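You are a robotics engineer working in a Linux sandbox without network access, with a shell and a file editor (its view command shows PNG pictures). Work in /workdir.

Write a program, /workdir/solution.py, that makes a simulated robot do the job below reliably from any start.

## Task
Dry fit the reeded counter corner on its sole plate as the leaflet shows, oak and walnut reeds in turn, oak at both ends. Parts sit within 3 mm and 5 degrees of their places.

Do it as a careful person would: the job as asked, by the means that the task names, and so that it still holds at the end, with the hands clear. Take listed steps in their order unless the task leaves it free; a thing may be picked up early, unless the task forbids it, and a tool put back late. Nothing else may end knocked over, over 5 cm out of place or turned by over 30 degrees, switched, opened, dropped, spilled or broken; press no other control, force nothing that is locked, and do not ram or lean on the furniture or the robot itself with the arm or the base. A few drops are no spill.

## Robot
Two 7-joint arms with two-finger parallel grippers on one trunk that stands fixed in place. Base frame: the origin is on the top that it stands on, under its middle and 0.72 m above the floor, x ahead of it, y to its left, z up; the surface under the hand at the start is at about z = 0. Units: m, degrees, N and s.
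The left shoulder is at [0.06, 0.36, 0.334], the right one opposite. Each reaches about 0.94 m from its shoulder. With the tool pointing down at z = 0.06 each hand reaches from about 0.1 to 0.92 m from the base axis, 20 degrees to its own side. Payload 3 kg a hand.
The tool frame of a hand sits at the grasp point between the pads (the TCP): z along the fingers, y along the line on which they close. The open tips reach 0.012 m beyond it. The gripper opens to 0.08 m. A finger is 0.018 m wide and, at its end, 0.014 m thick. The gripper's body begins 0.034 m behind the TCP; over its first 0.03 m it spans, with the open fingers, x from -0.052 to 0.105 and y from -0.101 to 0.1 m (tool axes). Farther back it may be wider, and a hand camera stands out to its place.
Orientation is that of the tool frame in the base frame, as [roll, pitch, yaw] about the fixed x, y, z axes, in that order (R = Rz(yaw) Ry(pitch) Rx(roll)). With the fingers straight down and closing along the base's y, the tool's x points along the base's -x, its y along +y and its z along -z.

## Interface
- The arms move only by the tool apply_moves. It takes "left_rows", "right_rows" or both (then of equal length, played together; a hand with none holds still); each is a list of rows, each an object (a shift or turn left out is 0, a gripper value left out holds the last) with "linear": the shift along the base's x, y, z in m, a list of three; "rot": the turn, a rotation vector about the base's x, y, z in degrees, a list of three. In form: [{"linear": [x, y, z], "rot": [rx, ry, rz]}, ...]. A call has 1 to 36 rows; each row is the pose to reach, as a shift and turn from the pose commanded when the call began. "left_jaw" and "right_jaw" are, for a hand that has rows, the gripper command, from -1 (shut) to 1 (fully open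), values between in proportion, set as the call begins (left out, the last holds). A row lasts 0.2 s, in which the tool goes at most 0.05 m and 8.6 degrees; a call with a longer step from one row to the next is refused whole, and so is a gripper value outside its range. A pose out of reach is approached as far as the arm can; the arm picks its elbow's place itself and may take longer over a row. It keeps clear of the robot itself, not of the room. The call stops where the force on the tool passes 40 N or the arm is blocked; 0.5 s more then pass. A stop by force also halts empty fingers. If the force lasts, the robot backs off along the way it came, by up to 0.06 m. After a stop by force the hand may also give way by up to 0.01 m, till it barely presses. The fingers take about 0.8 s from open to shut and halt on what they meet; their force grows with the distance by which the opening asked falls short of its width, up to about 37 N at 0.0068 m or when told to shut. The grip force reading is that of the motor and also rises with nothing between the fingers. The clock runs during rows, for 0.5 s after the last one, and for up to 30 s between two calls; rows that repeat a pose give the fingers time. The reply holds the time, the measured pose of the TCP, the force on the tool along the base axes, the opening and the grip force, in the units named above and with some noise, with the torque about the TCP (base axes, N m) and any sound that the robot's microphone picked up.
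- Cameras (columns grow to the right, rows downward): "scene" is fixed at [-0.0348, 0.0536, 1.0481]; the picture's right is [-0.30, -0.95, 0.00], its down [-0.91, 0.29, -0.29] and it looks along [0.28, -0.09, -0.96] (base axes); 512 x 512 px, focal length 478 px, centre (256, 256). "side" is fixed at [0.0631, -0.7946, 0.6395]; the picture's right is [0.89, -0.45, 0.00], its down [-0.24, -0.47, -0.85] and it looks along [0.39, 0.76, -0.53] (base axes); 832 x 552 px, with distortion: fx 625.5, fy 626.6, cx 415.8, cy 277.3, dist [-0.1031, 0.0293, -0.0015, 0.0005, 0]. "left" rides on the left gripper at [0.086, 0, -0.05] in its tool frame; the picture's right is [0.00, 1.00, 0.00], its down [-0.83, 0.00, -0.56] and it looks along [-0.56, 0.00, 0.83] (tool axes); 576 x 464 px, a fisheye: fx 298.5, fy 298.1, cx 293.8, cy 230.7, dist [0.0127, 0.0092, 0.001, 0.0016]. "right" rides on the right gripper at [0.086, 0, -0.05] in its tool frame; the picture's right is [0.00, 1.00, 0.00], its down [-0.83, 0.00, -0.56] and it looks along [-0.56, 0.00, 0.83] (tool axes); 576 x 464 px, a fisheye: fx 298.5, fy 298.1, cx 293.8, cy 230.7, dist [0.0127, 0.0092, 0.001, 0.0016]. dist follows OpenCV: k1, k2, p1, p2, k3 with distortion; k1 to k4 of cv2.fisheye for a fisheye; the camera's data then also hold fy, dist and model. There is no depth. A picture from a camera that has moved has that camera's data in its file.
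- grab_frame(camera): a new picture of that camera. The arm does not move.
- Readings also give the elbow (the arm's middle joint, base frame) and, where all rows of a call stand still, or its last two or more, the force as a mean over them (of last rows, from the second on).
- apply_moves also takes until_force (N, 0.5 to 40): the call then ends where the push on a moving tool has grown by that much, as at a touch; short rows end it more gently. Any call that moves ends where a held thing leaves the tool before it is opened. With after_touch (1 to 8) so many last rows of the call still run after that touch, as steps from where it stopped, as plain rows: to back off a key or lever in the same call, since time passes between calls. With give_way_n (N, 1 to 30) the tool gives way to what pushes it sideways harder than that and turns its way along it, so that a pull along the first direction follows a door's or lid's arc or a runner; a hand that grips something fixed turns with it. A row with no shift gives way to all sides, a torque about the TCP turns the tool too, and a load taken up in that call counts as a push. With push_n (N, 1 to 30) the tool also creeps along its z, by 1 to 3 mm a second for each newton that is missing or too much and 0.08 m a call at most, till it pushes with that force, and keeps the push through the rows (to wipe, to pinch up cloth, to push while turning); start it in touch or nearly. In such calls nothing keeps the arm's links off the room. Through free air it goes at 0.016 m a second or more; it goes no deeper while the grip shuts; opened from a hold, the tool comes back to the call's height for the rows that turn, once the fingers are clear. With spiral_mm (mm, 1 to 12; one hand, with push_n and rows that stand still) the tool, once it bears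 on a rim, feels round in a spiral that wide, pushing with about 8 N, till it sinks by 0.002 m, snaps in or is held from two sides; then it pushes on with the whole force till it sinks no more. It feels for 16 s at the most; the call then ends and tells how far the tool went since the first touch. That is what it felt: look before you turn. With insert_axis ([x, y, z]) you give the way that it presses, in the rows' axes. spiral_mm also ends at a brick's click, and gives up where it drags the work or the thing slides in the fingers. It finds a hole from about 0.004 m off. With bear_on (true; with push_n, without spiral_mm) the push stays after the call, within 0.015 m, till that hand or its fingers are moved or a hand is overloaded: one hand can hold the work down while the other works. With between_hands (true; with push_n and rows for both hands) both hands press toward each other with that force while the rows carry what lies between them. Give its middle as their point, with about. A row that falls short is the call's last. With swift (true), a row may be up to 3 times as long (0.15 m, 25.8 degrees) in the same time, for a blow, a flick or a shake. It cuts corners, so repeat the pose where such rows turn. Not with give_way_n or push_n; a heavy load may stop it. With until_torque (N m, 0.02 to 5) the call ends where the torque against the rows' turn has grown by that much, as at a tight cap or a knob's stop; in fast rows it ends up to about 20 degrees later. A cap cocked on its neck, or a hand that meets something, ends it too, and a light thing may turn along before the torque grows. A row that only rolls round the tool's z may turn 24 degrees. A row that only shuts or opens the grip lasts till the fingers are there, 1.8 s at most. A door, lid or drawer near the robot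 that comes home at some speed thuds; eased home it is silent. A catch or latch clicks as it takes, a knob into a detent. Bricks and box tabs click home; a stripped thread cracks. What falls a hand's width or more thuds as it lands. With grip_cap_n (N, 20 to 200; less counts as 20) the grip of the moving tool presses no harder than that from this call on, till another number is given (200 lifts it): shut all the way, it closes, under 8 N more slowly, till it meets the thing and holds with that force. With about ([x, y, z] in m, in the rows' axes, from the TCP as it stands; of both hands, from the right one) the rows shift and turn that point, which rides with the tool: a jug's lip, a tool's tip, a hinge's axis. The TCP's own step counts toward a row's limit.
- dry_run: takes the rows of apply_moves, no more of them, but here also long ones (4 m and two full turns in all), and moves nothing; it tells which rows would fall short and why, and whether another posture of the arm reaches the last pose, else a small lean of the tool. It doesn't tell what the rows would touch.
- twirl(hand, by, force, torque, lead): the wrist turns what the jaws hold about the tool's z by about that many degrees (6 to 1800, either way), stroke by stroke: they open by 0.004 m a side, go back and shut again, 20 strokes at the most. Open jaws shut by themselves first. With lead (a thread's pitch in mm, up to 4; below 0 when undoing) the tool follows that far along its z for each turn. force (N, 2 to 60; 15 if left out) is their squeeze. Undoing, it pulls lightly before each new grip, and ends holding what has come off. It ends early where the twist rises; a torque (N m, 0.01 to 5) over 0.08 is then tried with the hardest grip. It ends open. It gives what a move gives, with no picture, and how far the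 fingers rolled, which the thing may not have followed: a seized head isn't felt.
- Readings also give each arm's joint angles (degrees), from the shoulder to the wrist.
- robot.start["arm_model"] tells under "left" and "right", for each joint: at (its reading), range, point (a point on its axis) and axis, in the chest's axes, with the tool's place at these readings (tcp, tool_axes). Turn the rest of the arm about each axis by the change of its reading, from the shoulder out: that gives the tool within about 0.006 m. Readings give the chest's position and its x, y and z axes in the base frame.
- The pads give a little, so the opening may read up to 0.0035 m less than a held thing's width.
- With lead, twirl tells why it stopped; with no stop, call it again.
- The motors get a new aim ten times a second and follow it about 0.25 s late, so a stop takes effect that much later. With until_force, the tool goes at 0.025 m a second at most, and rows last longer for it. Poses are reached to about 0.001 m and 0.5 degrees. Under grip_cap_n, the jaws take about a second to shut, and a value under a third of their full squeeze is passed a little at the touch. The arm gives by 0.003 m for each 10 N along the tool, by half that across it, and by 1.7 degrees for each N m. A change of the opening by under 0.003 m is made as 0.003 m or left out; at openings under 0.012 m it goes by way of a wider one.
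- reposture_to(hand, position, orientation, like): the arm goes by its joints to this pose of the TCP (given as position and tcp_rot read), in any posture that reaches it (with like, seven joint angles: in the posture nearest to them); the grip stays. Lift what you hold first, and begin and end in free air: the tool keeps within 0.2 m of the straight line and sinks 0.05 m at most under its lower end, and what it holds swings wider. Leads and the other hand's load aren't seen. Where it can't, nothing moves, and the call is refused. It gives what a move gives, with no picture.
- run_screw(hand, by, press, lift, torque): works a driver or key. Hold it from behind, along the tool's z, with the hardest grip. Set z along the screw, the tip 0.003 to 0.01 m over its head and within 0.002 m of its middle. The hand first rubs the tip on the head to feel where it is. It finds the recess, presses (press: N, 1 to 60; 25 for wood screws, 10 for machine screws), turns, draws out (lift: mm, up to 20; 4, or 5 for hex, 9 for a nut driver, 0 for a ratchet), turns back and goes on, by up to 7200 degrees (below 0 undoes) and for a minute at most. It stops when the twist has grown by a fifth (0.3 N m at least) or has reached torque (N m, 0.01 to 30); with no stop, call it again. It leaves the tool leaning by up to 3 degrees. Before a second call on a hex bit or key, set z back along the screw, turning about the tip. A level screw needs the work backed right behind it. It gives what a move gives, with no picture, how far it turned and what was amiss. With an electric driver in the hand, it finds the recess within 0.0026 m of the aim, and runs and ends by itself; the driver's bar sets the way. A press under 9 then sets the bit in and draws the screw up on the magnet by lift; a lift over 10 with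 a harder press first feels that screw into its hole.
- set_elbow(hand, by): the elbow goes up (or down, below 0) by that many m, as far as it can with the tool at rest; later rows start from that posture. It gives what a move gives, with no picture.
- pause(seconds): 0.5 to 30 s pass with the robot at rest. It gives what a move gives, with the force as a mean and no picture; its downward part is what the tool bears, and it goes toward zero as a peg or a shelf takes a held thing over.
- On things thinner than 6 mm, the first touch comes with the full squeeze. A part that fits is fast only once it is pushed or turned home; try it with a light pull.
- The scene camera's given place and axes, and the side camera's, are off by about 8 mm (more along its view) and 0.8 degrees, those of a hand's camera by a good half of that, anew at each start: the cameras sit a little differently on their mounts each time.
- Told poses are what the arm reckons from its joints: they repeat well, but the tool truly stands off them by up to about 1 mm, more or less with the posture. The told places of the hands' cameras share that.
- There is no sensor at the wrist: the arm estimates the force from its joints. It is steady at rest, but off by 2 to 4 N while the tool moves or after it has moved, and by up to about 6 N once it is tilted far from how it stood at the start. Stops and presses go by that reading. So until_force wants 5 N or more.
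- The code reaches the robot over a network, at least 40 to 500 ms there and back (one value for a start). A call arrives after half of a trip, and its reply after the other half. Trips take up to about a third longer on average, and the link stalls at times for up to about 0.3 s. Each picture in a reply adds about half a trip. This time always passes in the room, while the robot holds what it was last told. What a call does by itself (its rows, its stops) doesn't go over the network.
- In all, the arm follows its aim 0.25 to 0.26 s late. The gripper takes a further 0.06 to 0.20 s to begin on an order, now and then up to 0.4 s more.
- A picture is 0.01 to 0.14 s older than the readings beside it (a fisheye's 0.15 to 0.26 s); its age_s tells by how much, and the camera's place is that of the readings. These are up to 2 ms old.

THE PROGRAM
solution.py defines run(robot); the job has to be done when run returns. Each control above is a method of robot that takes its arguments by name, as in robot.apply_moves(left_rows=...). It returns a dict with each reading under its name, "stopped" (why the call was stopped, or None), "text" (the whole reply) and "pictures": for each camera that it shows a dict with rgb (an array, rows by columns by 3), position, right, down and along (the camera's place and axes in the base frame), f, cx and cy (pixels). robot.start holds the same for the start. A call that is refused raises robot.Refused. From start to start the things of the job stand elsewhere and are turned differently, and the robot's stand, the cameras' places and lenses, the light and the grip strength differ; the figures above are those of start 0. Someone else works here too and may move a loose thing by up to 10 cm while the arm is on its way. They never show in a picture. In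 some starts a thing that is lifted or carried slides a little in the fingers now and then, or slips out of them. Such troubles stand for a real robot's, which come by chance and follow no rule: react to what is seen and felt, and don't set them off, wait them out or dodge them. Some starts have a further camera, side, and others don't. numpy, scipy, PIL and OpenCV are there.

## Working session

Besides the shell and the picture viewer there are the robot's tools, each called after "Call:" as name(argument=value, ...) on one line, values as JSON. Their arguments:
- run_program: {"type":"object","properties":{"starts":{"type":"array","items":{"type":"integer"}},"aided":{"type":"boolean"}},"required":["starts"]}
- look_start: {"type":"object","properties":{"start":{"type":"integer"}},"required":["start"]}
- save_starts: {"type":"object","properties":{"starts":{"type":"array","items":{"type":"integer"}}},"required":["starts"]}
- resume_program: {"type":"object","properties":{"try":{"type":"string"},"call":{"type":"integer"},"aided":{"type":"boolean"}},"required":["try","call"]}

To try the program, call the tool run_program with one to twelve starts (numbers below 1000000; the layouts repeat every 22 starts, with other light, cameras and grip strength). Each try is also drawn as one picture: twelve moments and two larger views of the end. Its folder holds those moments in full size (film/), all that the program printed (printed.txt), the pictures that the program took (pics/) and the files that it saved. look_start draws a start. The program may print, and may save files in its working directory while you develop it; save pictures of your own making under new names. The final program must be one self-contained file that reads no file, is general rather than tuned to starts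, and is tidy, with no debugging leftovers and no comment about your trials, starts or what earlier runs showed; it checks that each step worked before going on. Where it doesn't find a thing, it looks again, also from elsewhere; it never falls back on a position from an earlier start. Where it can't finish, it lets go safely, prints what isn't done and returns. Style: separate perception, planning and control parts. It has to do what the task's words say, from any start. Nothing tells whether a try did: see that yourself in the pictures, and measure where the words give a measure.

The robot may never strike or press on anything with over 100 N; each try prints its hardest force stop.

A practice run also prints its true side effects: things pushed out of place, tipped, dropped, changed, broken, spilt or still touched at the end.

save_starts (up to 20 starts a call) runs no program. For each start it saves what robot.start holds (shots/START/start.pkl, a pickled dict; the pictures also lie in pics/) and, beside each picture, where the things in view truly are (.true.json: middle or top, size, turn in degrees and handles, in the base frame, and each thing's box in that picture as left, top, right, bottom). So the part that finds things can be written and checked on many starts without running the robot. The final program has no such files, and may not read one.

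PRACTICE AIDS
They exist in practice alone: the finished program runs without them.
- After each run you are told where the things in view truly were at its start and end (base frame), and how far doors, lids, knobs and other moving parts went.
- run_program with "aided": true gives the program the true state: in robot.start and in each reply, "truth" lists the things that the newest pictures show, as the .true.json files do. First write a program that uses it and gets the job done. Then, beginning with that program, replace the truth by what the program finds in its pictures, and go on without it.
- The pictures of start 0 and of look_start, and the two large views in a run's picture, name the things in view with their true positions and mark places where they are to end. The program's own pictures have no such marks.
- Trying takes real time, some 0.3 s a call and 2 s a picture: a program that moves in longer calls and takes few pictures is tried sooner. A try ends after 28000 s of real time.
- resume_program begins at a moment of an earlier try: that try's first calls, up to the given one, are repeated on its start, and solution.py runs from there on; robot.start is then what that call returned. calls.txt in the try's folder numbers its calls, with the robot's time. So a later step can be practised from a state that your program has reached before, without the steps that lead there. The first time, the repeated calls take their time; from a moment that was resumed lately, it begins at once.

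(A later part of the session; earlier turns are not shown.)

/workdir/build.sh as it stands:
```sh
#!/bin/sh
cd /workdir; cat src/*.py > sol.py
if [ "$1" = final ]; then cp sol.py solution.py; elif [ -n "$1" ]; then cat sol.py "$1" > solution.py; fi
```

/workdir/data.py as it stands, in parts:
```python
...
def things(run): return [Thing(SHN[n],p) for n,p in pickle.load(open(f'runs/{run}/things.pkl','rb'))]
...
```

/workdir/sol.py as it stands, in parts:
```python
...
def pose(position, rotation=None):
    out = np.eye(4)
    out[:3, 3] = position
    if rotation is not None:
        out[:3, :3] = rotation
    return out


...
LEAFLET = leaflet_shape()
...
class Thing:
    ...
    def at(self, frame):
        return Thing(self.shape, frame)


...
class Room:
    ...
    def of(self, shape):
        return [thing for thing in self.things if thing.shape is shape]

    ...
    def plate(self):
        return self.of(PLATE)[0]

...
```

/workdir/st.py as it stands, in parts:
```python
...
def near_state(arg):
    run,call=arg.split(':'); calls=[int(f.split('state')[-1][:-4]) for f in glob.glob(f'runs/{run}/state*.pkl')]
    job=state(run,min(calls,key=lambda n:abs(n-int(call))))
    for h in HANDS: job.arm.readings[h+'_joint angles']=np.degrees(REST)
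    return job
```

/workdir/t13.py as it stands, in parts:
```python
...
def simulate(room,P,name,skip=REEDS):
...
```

```bash
cd /workdir && cat > t62.py <<'EOF'
from plan import *
from t13 import simulate
ref=near_state('025_start62:100').room
job=near_state('013_start20:66'); room,P=job.room,job.planner
lf=ref.of(LEAFLET)[0]; room.things.append(lf.at(pose((room.plate.middle-ref.plate.middle)*(1,1,0))@lf.pose))
simulate(room,P,'20')
EOF
python3 t62.py; cat src/70_job.py
```

```text
20: PARK dowe:l 0.0/0.0/0.0[0.42 0.25 0.01] | PARK dowe:l 1.9/0.0/0.4 lean14[0.2  0.09 0.01] | stud:r 1.9/0.0/1.2 lean14 | PARK stud:r 0.0/0.0/0.0[ 0.2  -0.01  0.05] | top :l 0.1/1.4/0.4 | dowe:r 0.6/0.0/2.4 | cap:r 5.8/1.3/0.0 lean30 | 16s
# =============================================================================
# The job
# =============================================================================

class Job:
    """Works through the leaflet's steps and picks up again after mishaps."""

    # The effort, in steps, that may be spent on one part, and what a survey counts for.
    PATIENCE, SURVEY_EFFORT = 40, 6

    def __init__(self, robot):
        self.robot, self.room = robot, Room()
        self.rig = Rig(robot, self.room)
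        self.scout, self.fitter = Scout(self.rig, self.room), Fitter(self.rig, self.room)
        self.planner = Planner(self.room, lambda hand, obstacles: self.rig.space(self.rig.arms[hand], obstacles))
        self.arm = self.rig.arms["left"]
        self.effort = self.detours = self.setbacks = self.written_off = 0
        self.doubt = None

    def _forgive(self):
        """Let the hands try again where they have failed."""
        for arm in self.rig.arms.values():
            arm.barred.clear()

    def _survey(self):
        """Look over the bench; parts that this brings no trace of are not sought again before they are due."""
        missing = self.room.missing()
        self.effort += self.SURVEY_EFFORT
        self._forgive()
        self.scout.survey()
        if self.room.surveyed and self.room.missing() >= missing:
            self.written_off = self.room.missing()

    def _deliver(self, placing):
        if self.fitter.deliver(self.arm, placing):
            self.detours, self.setbacks = self.detours + 1, 0

    def _unload(self, to_slot):
        """Find a place for a load whose plan has failed."""
        arm = self.arm
        placing = self.setbacks < 6 and self.planner.placing(arm.hand, arm.load, arm.opening, to_slot)
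        if placing:
            self._deliver(placing)
        else:
            self.doubt, self.setbacks = self.fitter.let_down(arm), 0

    def _carry_out(self, move):
        self.arm = self.rig.arms[move.hand]
        if move.placing is None:
            self.detours += 1
            self.fitter.push(self.arm, move)
        elif self.fitter.fetch(self.arm, move):
            self.setbacks = 0
            self._deliver(move.placing)

    def _step(self):
        """Do what is most pressing."""
        self.arm.rise()
        if self.arm.load:
            self._unload(to_slot=self.setbacks < (1 if self.arm.load.shape in ARCS else 2))
        elif self.doubt is not None:
            place, self.doubt = self.doubt, None
            self.scout.look_around(place)
        else:
            move = self.room.missing() <= self.written_off and self.planner.next_move(self.arm.hand, self.detours)
            if move:
                self._carry_out(move)
            else:
                self._survey()

    def _attempt(self, action, *arguments):
        """Do something; after a mishap, note where to look again."""
        try:
            action(*arguments)
        except (Mishap, self.robot.Refused) as mishap:
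            print(f"Setback: {mishap}.")
            self.setbacks += 1
            if getattr(mishap, "place", None) is not None:
                self.doubt = mishap.place

    def work(self):
        for arm in self.rig.arms.values():
            self._attempt(arm.glide, (raised(arm.tool, max(0.0, 0.38 - arm.tool[2, 3])), 0.2))
        fewest = len(SLOTS)
        while self.room.open_slots() and self.effort < self.PATIENCE:
            self.effort += 1
            self._attempt(self._step)
            if len(self.room.open_slots()) < fewest:
                fewest, self.effort, self.detours = len(self.room.open_slots()), 0, 0
                self.written_off = min(self.written_off, self.room.missing())
                self._forgive()

    def withdraw(self):
        """Set down what is still held and take the hands clear."""
        for _ in range(8):
            self._attempt(self.arm.rise)
            if self.arm.load:
                self._attempt(self._unload, False)
        for arm in self.rig.arms.values():
            self._attempt(self.rig.rest, arm)

    def report(self):
        undone = [slot.shape.name for slot in self.room.open_slots()]
        print("Not fitted: " + ", ".join(undone) + "." if undone else "The corner is dry fitted.")


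def run(robot):
    job = Job(robot)
    try:
        job.work()
    finally:
        job.withdraw()
        job.report()
```

```bash
cd /workdir && sed -n 300,470p src/60_control.py; ./build.sh final && awk 'length>120' solution.py; python3 -c "import solution" && wc -l solution.py; python3 -m pyflakes solution.py 2>&1 | head
```

```text
        if not fit.holds(0.55) or belies(views[-1], thing.at(fit.pose), others):
            self.room.things.remove(thing)
            raise Mishap(f"the {thing.shape.name} is not where it was", thing.middle)
        ends_in_sight = len(views) == 1 or thing.shape is not CAP
        if ends_in_sight or mismatch(thing, thing.at(fit.pose)) > 3 * MM:
            thing.pose = fit.pose

    def _approach(self, arm, move):
        """Bring the jaws to just above a thing. Returns the grip's tool pose, or None if the plan no longer fits."""
        thing, grip, planned = move.thing, move.grip, move.thing.pose
        hand = (PALM + fingers(grip.opening)).placed(grip.tool)
        standoff = 12 * MM + max(fingers(0.0).placed(grip.tool).landing(thing.boxes, grip.opening / 2 + 2 * PUSH_GAP),
                                 hand.landing(self.room.without(thing).obstacles(), 6 * MM))
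        self.rig.travel(arm, move.reach.joints)
        views = []
        for _ in range(2):
            views.append(self.rig.look(arm) if views else self._look_between(arm))
            self._spot(views, thing)
            tool = thing.pose @ inverse(planned) @ grip.tool
            if length((tool - grip.tool)[:3, 3]) > 5 * MM or degrees_between(grip.tool, tool) > 5:
                return None
            arm.reach((raised(tool, standoff), 0.12), opening=grip.opening)
        return tool

    def fetch(self, arm, move):
        """Take a thing and lift it. Tells whether that was done; if not, the thing's pose has been corrected."""
        tool = self._approach(arm, move)
        if tool is None:
            return False
        arm.reach((tool, 0.025), until_force=9)
        arm.set_jaws(0.0)
        self.room.things.remove(move.thing)
        least = move.thing.shape.size[1] if move.grip.rough else move.grip.width
        if not least - 4.5 * MM < arm.opening < move.grip.width + 2.5 * MM:
            arm.set_jaws(move.grip.opening)
            raise arm.failure(tool, f"the jaws missed the {move.thing.shape.name}", move.thing.middle)
        arm.load = move.grip.load
        self._lift(arm)
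        return True

    def _lift(self, arm):
        """Lift the load, a leaning bar at first along its length. An arc that tips in the jaws is laid down again."""
        start, load = arm.tool, arm.load
        clear, axis = sidestep(self.room, load, start, arm.opening), (start @ load.pose)[:3, 2]
        if load.shape in BARS and 0.85 < axis[2] < 0.998:
            arm.glide((pose(15 * MM * axis) @ start, 0.025), until_force=15)
        elif not np.allclose(clear, start):
            arm.glide((raised(start, 3 * MM), 0.02), (raised(clear, 3 * MM), 0.025), until_force=12)
        arm.rise()
        if load.shape in ARCS:
            fit = fit_load(self.rig.look(arm), load)
            if not fit.holds(0.55) or degrees_between(load.pose, fit.pose) > 12:
                raise arm.failure(start, f"the {load.shape.name} tipped in the hand", self.let_down(arm))

    def push(self, arm, move):
        """Set the fingertips down behind a thing and push it along the bench."""
        tool, push = self._approach(arm, move), move.push
        if tool is None:
            return
        arm.barred.append(tool)
        arm.reach((tool, 0.025), until_force=9)
        arm.glide((pose(push.way) @ tool, 0.025), until_force=12)
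        arm.glide((pose(-PUSH_GAP * unit(push.way)) @ arm.tool, 0.02))
        move.thing.pose = push.slide @ move.thing.pose
        arm.rise()
        self._spot([self._look_between(arm)], move.thing)

    def _sight_guide(self, arm, view, slot):
        """Note how far off this hand's camera shows the arc that guides a part to its slot, if it shows it."""
        guide = self.room.of(slot.guide)[0]
        sunk = [thing for thing in self.room.things
                if thing.slot and thing.shape in (STUD,) + REEDS and slot.guide is RIB]
        offset = guide_offset(view, guide, boxes_of(self.room.others(guide, *sunk)) + arm.load.boxes.placed(view.tool))
        if offset is not None:
            arm.offset = offset

    def _aim(self, arm, goal):
        """Look at the load and at its goal from close above. Returns the goal's pose as this camera sees it.

        A lopsided load is left as it hangs, since the bench lays it flat again.
        """
        entry = goal.slot.entry if goal.slot else 20 * MM
        above = raised(goal.pose @ inverse(arm.load.pose), entry + 20 * MM)
        arm.reach((above, 0.12))
        if is_lopsided(arm.load):
            return goal.pose
        if goal.slot and goal.shape in ARCS:
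            arm.glide((pose(-0.12 * goal.pose[:3, 0]) @ above, 0.12))
        view = self.rig.look(arm)
        fit = fit_load(view, arm.load)
        if fit.holds(0.4 if goal.shape is DOWEL else 0.55):
            arm.load = arm.load.at(fit.pose)
        elif goal.slot:
            raise Mishap(f"the {goal.shape.name} can't be made out in the hand")
        if not goal.slot:
            return goal.pose
        self._sight_guide(arm, view, goal.slot)
        return arm.offset @ goal.pose

    def _short(self, arm, placing, tool):
        """How far above a tool pose the hand has to stop."""
        return shortfall(tool, arm.load, arm.opening, placing.opening, 1 * MM, self.room.obstacles())

    def _insert(self, arm, placing, target):
        """Feel for the load's slot and push it in. Tells whether it went in as far as the hand can follow."""
        slot, hold = placing.goal.slot, inverse(arm.load.pose)
        short = self._short(arm, placing, placing.goal.pose @ hold)
        if short > slot.drop + 2 * MM:
            raise Mishap(f"the {slot.shape.name} sits badly in the hand")
        end = max(short, -1.5 * MM)
        begun = max(end, slot.entry - 7 * MM)

        def push(tool, height, speed, force):
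            arm.glide((raised(tool, height), speed), until_force=force)
            return arm.tool[2, 3] - tool[2, 3] < max(height, 0.0) + 2.5 * MM

        arm.reach((raised(target @ hold, slot.entry + 14 * MM), 0.08))
        for along, out in self.NUDGES:
            tool = nudged(self.room, placing.goal.at(target), along * MM, out * MM) @ hold
            arm.glide((raised(arm.tool, max(0.0, tool[2, 3] + slot.entry + 4 * MM - arm.tool[2, 3])), 0.03),
                      (raised(tool, slot.entry + 4 * MM), 0.025))
            if push(tool, begun, 0.01, 8 if slot.shape in ARCS else 13):
                if push(tool, end, 0.025, 14):
                    return True
                break
        arm.glide((raised(tool, slot.entry + 20 * MM), 0.04))
        return False

    def _set_down(self, arm, placing, target):
        """Lower the load till it stands on the bench, or the hand can go no deeper."""
        tool = target @ inverse(arm.load.pose)
        end = max(self._short(arm, placing, tool), -3 * MM)
        touched = arm.glide((raised(tool, 4 * MM), 0.025), (raised(tool, end), 0.008), until_force=7)
        if not touched and arm.tool[2, 3] > tool[2, 3] + end + 4 * MM:
            raise arm.failure(tool, f"the {arm.hand} hand fell short")
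        return True

    def _sink(self, arm, opening):
        """Feel whether a reed that was let go has sunk home; if not, take its tip and feel for the hole below."""
        low = arm.tool
        for nudge in (0, 2, -2, 3.5, -3.5, 0):
            arm.glide((raised(low, 6 * MM), 0.03))
            arm.set_jaws(0.0)
            if arm.opening < 5 * MM:
                return True
            aside = pose(nudge * MM * cross(low[:3, 1], UP)) @ low
            arm.glide((raised(aside, 7 * MM), 0.02), (aside, 0.01), until_force=12)
            arm.set_jaws(opening)
        return False

    def deliver(self, arm, placing):
        """Bring the load to its goal and let go. Tells whether that was done; if not, the load has shifted."""
        goal, planned = placing.goal, arm.load.pose
        self.rig.travel(arm, placing.reach.joints)
        for _ in range(3):
            target = self._aim(arm, goal)
            if degrees_between(planned, arm.load.pose) > 7:
                return False
            if (self._insert if goal.slot else self._set_down)(arm, placing, target):
                break
        else:
            raise Mishap(f"the {goal.shape.name} does not go in", goal.middle)
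        load, opening = arm.load, self._let_go(arm, placing.opening)
        felt = goal.slot and goal.shape in REEDS
        if felt and not self._sink(arm, opening):
            raise Mishap(f"the {goal.shape.name} does not sink home", goal.middle)
        self.room.things.append(goal)
        arm.rise()
        if not felt:
            self._check(arm, goal, load)
        return True
2659 solution.py
python3.13: No module named pyflakes
```

```bash
cd /workdir && cp solution.py solution_v3.py
```

```text
(no output)
```

Call:
run_program(starts=[88,89,90,91,92,94,95,100,105,106,107,115], aided=false)

```text
start 88: the program ran to its end; ended at 913 s after 506 calls; force stops 0; side effects: none; picture: runs/033_start88/film.png
truly, at the start (base frame, m): curved top rib middle [0.205, 0.225, 0.009], turned -107.0 degrees; curved oak cap middle [0.19, -0.176, 0.011], turned 9.0 degrees; oak reed middle [0.427, 0.347, 0.059], turned -90.0 degrees; walnut reed middle [0.428, 0.293, 0.059], turned -90.0 degrees; oak reed middle [0.428, 0.239, 0.059], turned -90.0 degrees; walnut reed middle [0.483, 0.32, 0.059], turned -90.0 degrees; oak reed middle [0.484, 0.266, 0.059], turned -90.0 degrees; walnut reed middle [0.428, 0.185, 0.059], turned -90.0 degrees; oak reed middle [0.484, 0.212, 0.059], turned -90.0 degrees; walnut reed middle [0.485, 0.158, 0.059], turned -90.0 degrees; oak reed middle [0.429, 0.131, 0.059], turned -90.0 degrees; plywood stud middle [0.51, -0.134, 0.051], turned -85.0 degrees; plywood stud middle [0.52, -0.395, 0.051], turned -24.0 degrees; plywood stud middle [0.426, -0.026, 0.051], turned 167.0 degrees; plywood stud middle [0.309, -0.127, 0.032], turned -147.0 degrees; beech dowel middle [0.19, -0.055, 0.014], turned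 136.0 degrees
truly, at the end (base frame, m): curved top rib middle [0.289, 0.05, 0.103], turned -90.0 degrees; curved oak cap middle [0.289, 0.049, 0.123], turned -90.0 degrees; oak reed middle [0.295, -0.062, 0.059], turned -146.0 degrees; walnut reed middle [0.258, 0.02, 0.059], turned -98.0 degrees; oak reed middle [0.266, 0.109, 0.059], turned -14.0 degrees; walnut reed middle [0.278, -0.037, 0.059], turned -123.0 degrees; oak reed middle [0.266, -0.009, 0.059], turned -123.0 degrees; walnut reed middle [0.278, 0.137, 0.059], turned 146.0 degrees; oak reed middle [0.256, 0.05, 0.059], turned -146.0 degrees; walnut reed middle [0.258, 0.08, 0.059], turned 173.0 degrees; oak reed middle [0.295, 0.162, 0.059], turned 107.0 degrees; plywood stud middle [0.285, 0.082, 0.059], turned 78.0 degrees; plywood stud middle [0.285, 0.019, 0.059], turned -78.0 degrees; plywood stud middle [0.31, 0.14, 0.059], turned 54.0 degrees; plywood stud middle [0.31, -0.039, 0.059], turned 126.0 degrees; beech dowel middle [0.295, 0.111, 0.114], turned 111.0 degrees
The corner is dry fitted.

start 89: the program ran to its end; ended at 1417 s after 805 calls; force stops 0; side effects: none; picture: runs/033_start89/film.png
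truly, at the start (base frame, m): curved top rib middle [0.137, 0.607, 0.009], turned 55.0 degrees; curved oak cap middle [0.192, -0.039, 0.011], turned -85.0 degrees; oak reed middle [0.392, 0.559, 0.059], turned -95.0 degrees; walnut reed middle [0.387, 0.505, 0.059], turned -95.0 degrees; oak reed middle [0.382, 0.451, 0.059], turned -95.0 degrees; walnut reed middle [0.445, 0.526, 0.059], turned -95.0 degrees; oak reed middle [0.44, 0.473, 0.059], turned -95.0 degrees; walnut reed middle [0.377, 0.397, 0.059], turned -95.0 degrees; oak reed middle [0.435, 0.419, 0.059], turned -95.0 degrees; walnut reed middle [0.43, 0.365, 0.059], turned -95.0 degrees; oak reed middle [0.372, 0.343, 0.059], turned -95.0 degrees; plywood stud middle [0.295, 0.038, 0.051], turned -134.0 degrees; plywood stud middle [0.488, 0.195, 0.051], turned -89.0 degrees; plywood stud middle [0.4, -0.253, 0.051], turned 105.0 degrees; plywood stud middle [0.538, -0.063, 0.02], turned 89.0 degrees; beech dowel middle [0.476, -0.221, 0.014], turned -1.0 degrees
truly, at the end (base frame, m): curved top rib middle [0.239, 0.2, 0.103], turned -90.0 degrees; curved oak cap middle [0.239, 0.2, 0.123], turned -89.0 degrees; oak reed middle [0.206, 0.2, 0.059], turned -124.0 degrees; walnut reed middle [0.229, 0.113, 0.059], turned -150.0 degrees; oak reed middle [0.245, 0.088, 0.059], turned 124.0 degrees; walnut reed middle [0.208, 0.17, 0.059], turned -126.0 degrees; oak reed middle [0.216, 0.259, 0.059], turned -37.0 degrees; walnut reed middle [0.228, 0.286, 0.059], turned 11.0 degrees; oak reed middle [0.216, 0.141, 0.059], turned 146.0 degrees; walnut reed middle [0.208, 0.23, 0.059], turned -78.0 degrees; oak reed middle [0.245, 0.311, 0.059], turned -80.0 degrees; plywood stud middle [0.26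, 0.289, 0.059], turned 54.0 degrees; plywood stud middle [0.261, 0.11, 0.059], turned 126.0 degrees; plywood stud middle [0.235, 0.168, 0.059], turned -78.0 degrees; plywood stud middle [0.234, 0.231, 0.059], turned 78.0 degrees; beech dowel middle [0.245, 0.138, 0.114], turned -178.0 degrees
Setback: the stud slipped out of the right hand.
Setback: the oak reed slipped out of the left hand.
Setback: the dowel slipped out of the right hand.
The corner is dry fitted.

start 90: the program ran to its end; ended at 933 s after 528 calls; force stops 0; side effects: none; picture: runs/033_start90/film.png
truly, at the start (base frame, m): curved top rib middle [0.201, 0.23, 0.009], turned 98.0 degrees; curved oak cap middle [0.181, -0.141, 0.011], turned 55.0 degrees; oak reed middle [0.36, 0.432, 0.059], turned -82.0 degrees; walnut reed middle [0.368, 0.379, 0.059], turned -82.0 degrees; oak reed middle [0.376, 0.325, 0.059], turned -82.0 degrees; walnut reed middle [0.42, 0.413, 0.059], turned -82.0 degrees; oak reed middle [0.427, 0.36, 0.059], turned -82.0 degrees; walnut reed middle [0.383, 0.272, 0.059], turned -82.0 degrees; oak reed middle [0.435, 0.307, 0.059], turned -82.0 degrees; walnut reed middle [0.443, 0.253, 0.059], turned -82.0 degrees; oak reed middle [0.391, 0.218, 0.059], turned -82.0 degrees; plywood stud middle [0.406, 0.067, 0.051], turned 91.0 degrees; plywood stud middle [0.523, -0.024, 0.051], turned 173.0 degrees; plywood stud middle [0.523, 0.046, 0.051], turned 18.0 degrees; plywood stud middle [0.3, -0.352, 0.051], turned 107.0 degrees; beech dowel middle [0.508, -0.29, 0.014], turned -171.0 degrees
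truly, at the end (base frame, m): curved top rib middle [0.289, 0.05, 0.103], turned -90.0 degrees; curved oak cap middle [0.289, 0.049, 0.123], turned -90.0 degrees; oak reed middle [0.295, -0.062, 0.059], turned -172.0 degrees; walnut reed middle [0.258, 0.02, 0.059], turned 13.0 degrees; oak reed middle [0.265, 0.109, 0.059], turned 125.0 degrees; walnut reed middle [0.278, -0.037, 0.059], turned -159.0 degrees; oak reed middle [0.266, -0.01, 0.059], turned 168.0 degrees; walnut reed middle [0.278, 0.136, 0.059], turned 165.0 degrees; oak reed middle [0.255, 0.05, 0.059], turned -36.0 degrees; walnut reed middle [0.258, 0.08, 0.059], turned 178.0 degrees; oak reed middle [0.296, 0.161, 0.059], turned 102.0 degrees; plywood stud middle [0.31, 0.139, 0.059], turned -126.0 degrees; plywood stud middle [0.31, -0.039, 0.059], turned -54.0 degrees; plywood stud middle [0.284, 0.082, 0.059], turned -102.0 degrees; plywood stud middle [0.284, 0.018, 0.059], turned -78.0 degrees; beech dowel middle [0.294, -0.013, 0.114], turned 146.0 degrees
Setback: the right arm finds no way.
The corner is dry fitted.

start 91: the program ran to its end; ended at 1046 s after 517 calls; force stops 0; side effects: none; picture: runs/033_start91/film.png
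truly, at the start (base frame, m): curved top rib middle [0.317, 0.395, 0.009], turned -96.0 degrees; curved oak cap middle [0.219, -0.165, 0.011], turned -142.0 degrees; oak reed middle [0.446, 0.421, 0.059], turned -87.0 degrees; walnut reed middle [0.449, 0.367, 0.059], turned -87.0 degrees; oak reed middle [0.452, 0.313, 0.059], turned -87.0 degrees; walnut reed middle [0.503, 0.397, 0.059], turned -87.0 degrees; oak reed middle [0.506, 0.343, 0.059], turned -87.0 degrees; walnut reed middle [0.455, 0.259, 0.059], turned -87.0 degrees; oak reed middle [0.509, 0.289, 0.059], turned -87.0 degrees; walnut reed middle [0.512, 0.235, 0.059], turned -87.0 degrees; oak reed middle [0.458, 0.205, 0.059], turned -87.0 degrees; plywood stud middle [0.532, -0.38, 0.051], turned -115.0 degrees; plywood stud middle [0.527, -0.153, 0.051], turned 144.0 degrees; plywood stud middle [0.519, -0.331, 0.051], turned -173.0 degrees; plywood stud middle [0.406, -0.049, 0.051], turned -180.0 degrees; beech dowel middle [0.412, -0.403, 0.014], turned 98.0 degrees
truly, at the end (base frame, m): curved top rib middle [0.289, 0.051, 0.103], turned -90.0 degrees; curved oak cap middle [0.289, 0.05, 0.123], turned -90.0 degrees; oak reed middle [0.295, -0.062, 0.059], turned 176.0 degrees; walnut reed middle [0.258, 0.02, 0.059], turned -168.0 degrees; oak reed middle [0.265, 0.109, 0.059], turned -145.0 degrees; walnut reed middle [0.278, -0.036, 0.059], turned -144.0 degrees; oak reed middle [0.266, -0.009, 0.059], turned -143.0 degrees; walnut reed middle [0.278, 0.137, 0.059], turned 144.0 degrees; oak reed middle [0.255, 0.05, 0.059], turned 178.0 degrees; walnut reed middle [0.258, 0.08, 0.059], turned 167.0 degrees; oak reed middle [0.295, 0.162, 0.059], turned 99.0 degrees; plywood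 stud middle [0.284, 0.019, 0.059], turned -78.0 degrees; plywood stud middle [0.31, -0.039, 0.059], turned 126.0 degrees; plywood stud middle [0.284, 0.082, 0.059], turned -102.0 degrees; plywood stud middle [0.31, 0.14, 0.059], turned 54.0 degrees; beech dowel middle [0.294, -0.011, 0.114], turned 61.0 degrees
The corner is dry fitted.

start 92: the program ran to its end; ended at 954 s after 551 calls; force stops 0; side effects: none; picture: runs/033_start92/film.png
truly, at the start (base frame, m): curved top rib middle [0.267, 0.385, 0.009], turned -121.0 degrees; curved oak cap middle [0.206, -0.156, 0.011], turned 109.0 degrees; oak reed middle [0.432, 0.505, 0.059], turned -92.0 degrees; walnut reed middle [0.43, 0.451, 0.059], turned -92.0 degrees; oak reed middle [0.428, 0.397, 0.059], turned -92.0 degrees; walnut reed middle [0.487, 0.475, 0.059], turned -92.0 degrees; oak reed middle [0.485, 0.421, 0.059], turned -92.0 degrees; walnut reed middle [0.425, 0.343, 0.059], turned -92.0 degrees; oak reed middle [0.483, 0.367, 0.059], turned -92.0 degrees; walnut reed middle [0.48, 0.313, 0.059], turned -92.0 degrees; oak reed middle [0.423, 0.289, 0.059], turned -92.0 degrees; plywood stud middle [0.337, -0.021, 0.051], turned 141.0 degrees; plywood stud middle [0.338, 0.152, 0.051], turned -87.0 degrees; plywood stud middle [0.204, 0.05, 0.051], turned -25.0 degrees; plywood stud middle [0.462, -0.303, 0.051], turned 29.0 degrees; beech dowel middle [0.539, 0.183, 0.014], turned 107.0 degrees
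truly, at the end (base frame, m): curved top rib middle [0.289, 0.15, 0.103], turned -90.0 degrees; curved oak cap middle [0.289, 0.149, 0.123], turned -90.0 degrees; oak reed middle [0.265, 0.209, 0.059], turned -167.0 degrees; walnut reed middle [0.258, 0.12, 0.059], turned 157.0 degrees; oak reed middle [0.266, 0.091, 0.059], turned 146.0 degrees; walnut reed middle [0.258, 0.18, 0.059], turned 58.0 degrees; oak reed middle [0.255, 0.15, 0.059], turned 169.0 degrees; walnut reed middle [0.278, 0.063, 0.059], turned -162.0 degrees; oak reed middle [0.295, 0.038, 0.059], turned -166.0 degrees; walnut reed middle [0.278, 0.237, 0.059], turned 146.0 degrees; oak reed middle [0.295, 0.262, 0.059], turned 109.0 degrees; plywood stud middle [0.31, 0.06, 0.059], turned 126.0 degrees; plywood stud middle [0.31, 0.239, 0.059], turned 54.0 degrees; plywood stud middle [0.284, 0.181, 0.059], turned 78.0 degrees; plywood stud middle [0.284, 0.118, 0.059], turned 102.0 degrees; beech dowel middle [0.294, 0.211, 0.114], turned 169.0 degrees
Setback: the right hand fell short.
Setback: the left hand fell short.
Setback: the top rib slipped out of the left hand.
The corner is dry fitted.

start 94: the program ran to its end; ended at 988 s after 528 calls; force stops 0; side effects: none; picture: runs/033_start94/film.png
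truly, at the start (base frame, m): curved top rib middle [0.207, 0.125, 0.009], turned -127.0 degrees; curved oak cap middle [0.225, -0.532, 0.011], turned 62.0 degrees; oak reed middle [0.405, 0.27, 0.059], turned -82.0 degrees; walnut reed middle [0.413, 0.217, 0.059], turned -82.0 degrees; oak reed middle [0.421, 0.163, 0.059], turned -82.0 degrees; walnut reed middle [0.464, 0.252, 0.059], turned -82.0 degrees; oak reed middle [0.472, 0.198, 0.059], turned -82.0 degrees; walnut reed middle [0.429, 0.11, 0.059], turned -82.0 degrees; oak reed middle [0.48, 0.145, 0.059], turned -82.0 degrees; walnut reed middle [0.488, 0.092, 0.059], turned -82.0 degrees; oak reed middle [0.437, 0.057, 0.059], turned -82.0 degrees; plywood stud middle [0.534, -0.444, 0.051], turned 29.0 degrees; plywood stud middle [0.516, -0.086, 0.051], turned -66.0 degrees; plywood stud middle [0.5, -0.186, 0.051], turned 24.0 degrees; plywood stud middle [0.514, -0.345, 0.051], turned -99.0 degrees; beech dowel middle [0.44, -0.608, 0.014], turned 57.0 degrees
truly, at the end (base frame, m): curved top rib middle [0.289, -0.15, 0.103], turned -90.0 degrees; curved oak cap middle [0.289, -0.15, 0.123], turned -89.0 degrees; oak reed middle [0.295, -0.262, 0.059], turned 149.0 degrees; walnut reed middle [0.258, -0.18, 0.059], turned -125.0 degrees; oak reed middle [0.266, -0.091, 0.059], turned 124.0 degrees; walnut reed middle [0.278, -0.236, 0.059], turned -143.0 degrees; oak reed middle [0.266, -0.209, 0.059], turned 172.0 degrees; walnut reed middle [0.278, -0.064, 0.059], turned 168.0 degrees; oak reed middle [0.255, -0.15, 0.059], turned 146.0 degrees; walnut reed middle [0.258, -0.12, 0.059], turned -146.0 degrees; oak reed middle [0.295, -0.039, 0.059], turned 47.0 degrees; plywood stud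 middle [0.284, -0.182, 0.059], turned 102.0 degrees; plywood stud middle [0.31, -0.061, 0.059], turned 54.0 degrees; plywood stud middle [0.31, -0.24, 0.059], turned -54.0 degrees; plywood stud middle [0.284, -0.118, 0.059], turned -102.0 degrees; beech dowel middle [0.295, -0.211, 0.114], turned 79.0 degrees
The corner is dry fitted.

start 95: the program ran to its end; ended at 1354 s after 709 calls; force stops 0; side effects: none; picture: runs/033_start95/film.png
truly, at the start (base frame, m): curved top rib middle [0.158, 0.591, 0.009], turned 134.0 degrees; curved oak cap middle [0.236, -0.192, 0.011], turned -84.0 degrees; oak reed middle [0.394, 0.579, 0.059], turned -95.0 degrees; walnut reed middle [0.39, 0.526, 0.059], turned -95.0 degrees; oak reed middle [0.386, 0.472, 0.059], turned -95.0 degrees; walnut reed middle [0.448, 0.548, 0.059], turned -95.0 degrees; oak reed middle [0.444, 0.494, 0.059], turned -95.0 degrees; walnut reed middle [0.382, 0.418, 0.059], turned -95.0 degrees; oak reed middle [0.44, 0.44, 0.059], turned -95.0 degrees; walnut reed middle [0.435, 0.387, 0.059], turned -95.0 degrees; oak reed middle [0.377, 0.364, 0.059], turned -95.0 degrees; plywood stud middle [0.344, 0.227, 0.051], turned 44.0 degrees; plywood stud middle [0.462, 0.131, 0.051], turned 56.0 degrees; plywood stud middle [0.481, 0.02, 0.051], turned -101.0 degrees; plywood stud middle [0.143, -0.109, 0.051], turned -83.0 degrees; beech dowel middle [0.475, -0.094, 0.014], turned -150.0 degrees
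truly, at the end (base frame, m): curved top rib middle [0.239, 0.2, 0.103], turned -90.0 degrees; curved oak cap middle [0.239, 0.2, 0.123], turned -90.0 degrees; oak reed middle [0.205, 0.2, 0.059], turned 146.0 degrees; walnut reed middle [0.228, 0.113, 0.059], turned -148.0 degrees; oak reed middle [0.245, 0.088, 0.059], turned 123.0 degrees; walnut reed middle [0.208, 0.17, 0.059], turned -105.0 degrees; oak reed middle [0.216, 0.259, 0.059], turned 11.0 degrees; walnut reed middle [0.228, 0.287, 0.059], turned -11.0 degrees; oak reed middle [0.216, 0.141, 0.059], turned 146.0 degrees; walnut reed middle [0.208, 0.23, 0.059], turned -103.0 degrees; oak reed middle [0.245, 0.311, 0.059], turned 102.0 degrees; plywood stud middle [0.261, 0.289, 0.059], turned -126.0 degrees; plywood stud middle [0.26, 0.111, 0.059], turned 126.0 degrees; plywood stud middle [0.235, 0.232, 0.059], turned 78.0 degrees; plywood stud middle [0.235, 0.168, 0.059], turned 102.0 degrees; beech dowel middle [0.245, 0.139, 0.114], turned -65.0 degrees
Setback: the walnut reed slipped out of the left hand.
Setback: the dowel slipped out of the right hand.
Setback: the cap slipped out of the left hand.
The corner is dry fitted.

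start 100: the program ran to its end; ended at 985 s after 568 calls; force stops 0; side effects: none; picture: runs/033_start100/film.png
truly, at the start (base frame, m): curved top rib middle [0.23, 0.339, 0.009], turned -80.0 degrees; curved oak cap middle [0.119, -0.041, 0.011], turned -88.0 degrees; oak reed middle [0.394, 0.376, 0.059], turned -88.0 degrees; walnut reed middle [0.396, 0.322, 0.059], turned -88.0 degrees; oak reed middle [0.398, 0.268, 0.059], turned -88.0 degrees; walnut reed middle [0.451, 0.351, 0.059], turned -88.0 degrees; oak reed middle [0.453, 0.297, 0.059], turned -88.0 degrees; walnut reed middle [0.4, 0.214, 0.059], turned -88.0 degrees; oak reed middle [0.455, 0.243, 0.059], turned -88.0 degrees; walnut reed middle [0.457, 0.189, 0.059], turned -88.0 degrees; oak reed middle [0.401, 0.16, 0.059], turned -88.0 degrees; plywood stud middle [0.352, -0.021, 0.009], turned 134.0 degrees; plywood stud middle [0.489, -0.417, 0.051], turned 61.0 degrees; plywood stud middle [0.259, -0.292, 0.051], turned -142.0 degrees; plywood stud middle [0.36, -0.535, 0.02], turned 4.0 degrees; beech dowel middle [0.182, -0.38, 0.014], turned -122.0 degrees
truly, at the end (base frame, m): curved top rib middle [0.239, 0.0, 0.103], turned -90.0 degrees; curved oak cap middle [0.239, -0.001, 0.123], turned -90.0 degrees; oak reed middle [0.245, -0.112, 0.059], turned 82.0 degrees; walnut reed middle [0.228, 0.087, 0.059], turned 146.0 degrees; oak reed middle [0.216, 0.059, 0.059], turned 129.0 degrees; walnut reed middle [0.228, -0.087, 0.059], turned -148.0 degrees; oak reed middle [0.215, -0.059, 0.059], turned 148.0 degrees; walnut reed middle [0.208, 0.03, 0.059], turned 145.0 degrees; oak reed middle [0.206, 0.0, 0.059], turned 32.0 degrees; walnut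 reed middle [0.208, -0.03, 0.059], turned -101.0 degrees; oak reed middle [0.245, 0.112, 0.059], turned 114.0 degrees; plywood stud middle [0.26, 0.089, 0.059], turned 54.0 degrees; plywood stud middle [0.235, -0.032, 0.059], turned 102.0 degrees; plywood stud middle [0.235, 0.032, 0.059], turned -102.0 degrees; plywood stud middle [0.26, -0.09, 0.059], turned -54.0 degrees; beech dowel middle [0.244, -0.062, 0.114], turned -160.0 degrees
The corner is dry fitted.

start 105: the program ran to its end; ended at 1182 s after 676 calls; force stops 0; side effects: none; picture: runs/033_start105/film.png
truly, at the start (base frame, m): curved top rib middle [0.131, 0.18, 0.009], turned -11.0 degrees; curved oak cap middle [0.245, -0.491, 0.011], turned 88.0 degrees; oak reed middle [0.393, 0.118, 0.059], turned -101.0 degrees; walnut reed middle [0.383, 0.065, 0.059], turned -101.0 degrees; oak reed middle [0.372, 0.013, 0.059], turned -101.0 degrees; walnut reed middle [0.443, 0.081, 0.059], turned -101.0 degrees; oak reed middle [0.432, 0.028, 0.059], turned -101.0 degrees; walnut reed middle [0.361, -0.04, 0.059], turned -101.0 degrees; oak reed middle [0.421, -0.025, 0.059], turned -101.0 degrees; walnut reed middle [0.411, -0.078, 0.059], turned -101.0 degrees; oak reed middle [0.351, -0.093, 0.059], turned -101.0 degrees; plywood stud middle [0.309, -0.196, 0.051], turned -22.0 degrees; plywood stud middle [0.438, -0.189, 0.051], turned 12.0 degrees; plywood stud middle [0.424, -0.634, 0.051], turned 44.0 degrees; plywood stud middle [0.364, -0.655, 0.051], turned 50.0 degrees; beech dowel middle [0.465, -0.455, 0.014], turned -4.0 degrees
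truly, at the end (base frame, m): curved top rib middle [0.239, -0.2, 0.103], turned -90.0 degrees; curved oak cap middle [0.239, -0.2, 0.123], turned -90.0 degrees; oak reed middle [0.245, -0.312, 0.059], turned 169.0 degrees; walnut reed middle [0.208, -0.23, 0.059], turned 145.0 degrees; oak reed middle [0.215, -0.141, 0.059], turned 125.0 degrees; walnut reed middle [0.228, -0.286, 0.059], turned -124.0 degrees; oak reed middle [0.216, -0.259, 0.059], turned 34.0 degrees; walnut reed middle [0.228, -0.113, 0.059], turned 145.0 degrees; oak reed middle [0.205, -0.2, 0.059], turned 144.0 degrees; walnut reed middle [0.208, -0.17, 0.059], turned 124.0 degrees; oak reed middle [0.245, -0.088, 0.059], turned 101.0 degrees; plywood stud middle [0.26, -0.111, 0.059], turned -126.0 degrees; plywood stud middle [0.26, -0.289, 0.059], turned -54.0 degrees; plywood stud middle [0.234, -0.231, 0.059], turned -78.0 degrees; plywood stud middle [0.234, -0.168, 0.059], turned -102.0 degrees; beech dowel middle [0.231, -0.2, 0.114], turned 18.0 degrees
Setback: the stud slipped out of the right hand.
The corner is dry fitted.

start 106: the program ran to its end; ended at 1065 s after 582 calls; force stops 0; side effects: none; picture: runs/033_start106/film.png
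truly, at the start (base frame, m): curved top rib middle [0.129, 0.161, 0.009], turned -4.0 degrees; curved oak cap middle [0.214, -0.319, 0.011], turned 105.0 degrees; oak reed middle [0.429, 0.399, 0.059], turned -94.0 degrees; walnut reed middle [0.425, 0.345, 0.059], turned -94.0 degrees; oak reed middle [0.421, 0.291, 0.059], turned -94.0 degrees; walnut reed middle [0.483, 0.368, 0.059], turned -94.0 degrees; oak reed middle [0.479, 0.314, 0.059], turned -94.0 degrees; walnut reed middle [0.417, 0.237, 0.059], turned -94.0 degrees; oak reed middle [0.475, 0.26, 0.059], turned -94.0 degrees; walnut reed middle [0.471, 0.206, 0.059], turned -94.0 degrees; oak reed middle [0.413, 0.183, 0.059], turned -94.0 degrees; plywood stud middle [0.209, -0.146, 0.051], turned -7.0 degrees; plywood stud middle [0.552, -0.282, 0.051], turned 72.0 degrees; plywood stud middle [0.36, -0.052, 0.01], turned -2.0 degrees; plywood stud middle [0.463, -0.441, 0.051], turned -101.0 degrees; beech dowel middle [0.421, -0.07, 0.014], turned 33.0 degrees
truly, at the end (base frame, m): curved top rib middle [0.289, 0.0, 0.103], turned -90.0 degrees; curved oak cap middle [0.289, 0.0, 0.123], turned -90.0 degrees; oak reed middle [0.295, -0.112, 0.059], turned -79.0 degrees; walnut reed middle [0.258, -0.03, 0.059], turned 123.0 degrees; oak reed middle [0.266, 0.059, 0.059], turned -146.0 degrees; walnut reed middle [0.279, -0.086, 0.059], turned -103.0 degrees; oak reed middle [0.266, -0.06, 0.059], turned -167.0 degrees; walnut reed middle [0.278, 0.087, 0.059], turned -56.0 degrees; oak reed middle [0.255, 0.0, 0.059], turned -125.0 degrees; walnut reed middle [0.258, 0.03, 0.059], turned -165.0 degrees; oak reed middle [0.295, 0.112, 0.059], turned -42.0 degrees; plywood stud middle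 [0.31, 0.089, 0.059], turned 54.0 degrees; plywood stud middle [0.284, 0.032, 0.059], turned 78.0 degrees; plywood stud middle [0.31, -0.09, 0.059], turned 126.0 degrees; plywood stud middle [0.284, -0.032, 0.059], turned -78.0 degrees; beech dowel middle [0.281, 0.0, 0.114], turned -73.0 degrees
Setback: the cap is not where it was.
Setback: the cap is not where it was.
The corner is dry fitted.

start 107: the program ran to its end; ended at 1195 s after 661 calls; force stops 0; side effects: none; picture: runs/033_start107/film.png
truly, at the start (base frame, m): curved top rib middle [0.156, 0.16, 0.009], turned 160.0 degrees; curved oak cap middle [0.209, -0.541, 0.011], turned -169.0 degrees; oak reed middle [0.386, 0.245, 0.059], turned -89.0 degrees; walnut reed middle [0.387, 0.191, 0.059], turned -89.0 degrees; oak reed middle [0.388, 0.137, 0.059], turned -89.0 degrees; walnut reed middle [0.443, 0.219, 0.059], turned -89.0 degrees; oak reed middle [0.444, 0.165, 0.059], turned -89.0 degrees; walnut reed middle [0.389, 0.083, 0.059], turned -89.0 degrees; oak reed middle [0.445, 0.111, 0.059], turned -89.0 degrees; walnut reed middle [0.446, 0.057, 0.059], turned -89.0 degrees; oak reed middle [0.39, 0.029, 0.059], turned -89.0 degrees; plywood stud middle [0.431, -0.034, 0.009], turned -100.0 degrees; plywood stud middle [0.35, -0.315, 0.02], turned 33.0 degrees; plywood stud middle [0.245, -0.288, 0.051], turned 164.0 degrees; plywood stud middle [0.552, -0.629, 0.009], turned 4.0 degrees; beech dowel middle [0.482, -0.086, 0.014], turned 73.0 degrees
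truly, at the end (base frame, m): curved top rib middle [0.289, -0.149, 0.103], turned -90.0 degrees; curved oak cap middle [0.289, -0.149, 0.123], turned -90.0 degrees; oak reed middle [0.295, -0.262, 0.059], turned -102.0 degrees; walnut reed middle [0.258, -0.12, 0.059], turned 169.0 degrees; oak reed middle [0.265, -0.091, 0.059], turned 124.0 degrees; walnut reed middle [0.278, -0.237, 0.059], turned -93.0 degrees; oak reed middle [0.265, -0.209, 0.059], turned 169.0 degrees; walnut reed middle [0.278, -0.063, 0.059], turned 149.0 degrees; oak reed middle [0.255, -0.15, 0.059], turned 141.0 degrees; walnut reed middle [0.258, -0.18, 0.059], turned 168.0 degrees; oak reed middle [0.295, -0.038, 0.059], turned -73.0 degrees; plywood stud middle [0.31, -0.239, 0.059], turned -54.0 degrees; plywood stud middle [0.31, -0.06, 0.059], turned 54.0 degrees; plywood stud middle [0.285, -0.118, 0.059], turned -102.0 degrees; plywood stud middle [0.285, -0.181, 0.059], turned -78.0 degrees; beech dowel middle [0.295, -0.087, 0.114], turned -143.0 degrees
Setback: the stud is not where it was.
The corner is dry fitted.

start 115: the program ran to its end; ended at 909 s after 511 calls; force stops 0; side effects: none; picture: runs/033_start115/film.png
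truly, at the start (base frame, m): curved top rib middle [0.144, 0.133, 0.009], turned -5.0 degrees; curved oak cap middle [0.239, -0.374, 0.011], turned 100.0 degrees; oak reed middle [0.423, 0.286, 0.059], turned -93.0 degrees; walnut reed middle [0.421, 0.232, 0.059], turned -93.0 degrees; oak reed middle [0.418, 0.178, 0.059], turned -93.0 degrees; walnut reed middle [0.478, 0.256, 0.059], turned -93.0 degrees; oak reed middle [0.475, 0.202, 0.059], turned -93.0 degrees; walnut reed middle [0.415, 0.124, 0.059], turned -93.0 degrees; oak reed middle [0.473, 0.148, 0.059], turned -93.0 degrees; walnut reed middle [0.47, 0.094, 0.059], turned -93.0 degrees; oak reed middle [0.413, 0.07, 0.059], turned -93.0 degrees; plywood stud middle [0.521, -0.228, 0.051], turned -75.0 degrees; plywood stud middle [0.285, -0.232, 0.02], turned 81.0 degrees; plywood stud middle [0.528, -0.486, 0.051], turned 156.0 degrees; plywood stud middle [0.334, -0.193, 0.051], turned -145.0 degrees; beech dowel middle [0.516, 0.004, 0.014], turned 81.0 degrees
truly, at the end (base frame, m): curved top rib middle [0.289, -0.051, 0.103], turned -90.0 degrees; curved oak cap middle [0.289, -0.051, 0.123], turned -90.0 degrees; oak reed middle [0.295, -0.162, 0.059], turned -123.0 degrees; walnut reed middle [0.258, -0.08, 0.059], turned -167.0 degrees; oak reed middle [0.266, 0.009, 0.059], turned 120.0 degrees; walnut reed middle [0.278, -0.137, 0.059], turned -144.0 degrees; oak reed middle [0.266, -0.109, 0.059], turned 169.0 degrees; walnut reed middle [0.278, 0.036, 0.059], turned 146.0 degrees; oak reed middle [0.255, -0.05, 0.059], turned 56.0 degrees; walnut reed middle [0.258, -0.02, 0.059], turned 168.0 degrees; oak reed middle [0.295, 0.061, 0.059], turned 97.0 degrees; plywood stud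 middle [0.285, -0.019, 0.059], turned 78.0 degrees; plywood stud middle [0.31, 0.039, 0.059], turned 54.0 degrees; plywood stud middle [0.285, -0.082, 0.059], turned 102.0 degrees; plywood stud middle [0.31, -0.139, 0.059], turned 126.0 degrees; beech dowel middle [0.294, 0.011, 0.114], turned 28.0 degrees
The corner is dry fitted.
```

```bash
cd /workdir && ls runs/033_start88 runs/033_start88/film && cat pv.py && cat runs/033_start92/printed.txt
```

```text
runs/033_start88:
calls.txt
film
film.png
pics
printed.txt
solution.py

runs/033_start88/film:
00_0s.png
01_38s.png
02_60s.png
03_97s.png
04_172s.png
05_216s.png
06_307s.png
07_381s.png
08_528s.png
09_729s.png
10_810s.png
11_913s.png
# views from the pics of an unaided run
from data import *
import json,os
from PIL import Image
def pics(run):
    out=[]
    for f in sorted(glob.glob(f'runs/{run}/pics/*.json'),key=lambda f:int(os.path.basename(f).split('_')[0])):
        n,c=os.path.basename(f)[:-5].split('_')
        if int(n)>0 and c in HANDS: out.append((int(n),c,f))
    return out
def pic(f):
    d=json.load(open(f)); d['rgb']=np.array(Image.open(f[:-5]+'.png').convert('RGB')); return d
def pviews(run,count,skip=0):
    L={}; out=[]
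    for n,c,f in pics(run)[skip:count]:
        p=pic(f); L.setdefault(c,Lens(p)); v=View(p,L[c],0.08,CAMERA_POST); v.hand=c; v.no=n; out.append(v)
    return out
def show(items,cols=3,name='a.png'):
    ims=[]
    for run,n in items:
        f=min(pics(run),key=lambda p:abs(p[0]-n-1))[2]; im=pic(f)['rgb'].copy(); im=np.clip(im*min(2.5,110/np.median(im)),0,255).astype(np.uint8)
        cv2.putText(im,f'{run[4:]} {n}',(5,20),0,.6,(255,255,0),2); ims.append(im)
    sheet(ims,cols,name)
def grabs(run): return [int(l.split()[0]) for l in open(f'runs/{run}/calls.txt') if 'grab_frame' in l]
def show(items,cols=3,name='a.png'):
    ims=[]
    for run,n in items:
        f=pics(run)[grabs(run).index(n)][2]; im=pic(f)['rgb'].copy(); im=np.clip(im*min(2.5,110/np.median(im)),0,255).astype(np.uint8)
        cv2.putText(im,f'{run[4:]} {n}',(5,20),0,.6,(255,255,0),2); ims.append(im)
    sheet(ims,cols,name)
Setback: the right hand fell short.
Setback: the left hand fell short.
Setback: the top rib slipped out of the left hand.
The corner is dry fitted.
```

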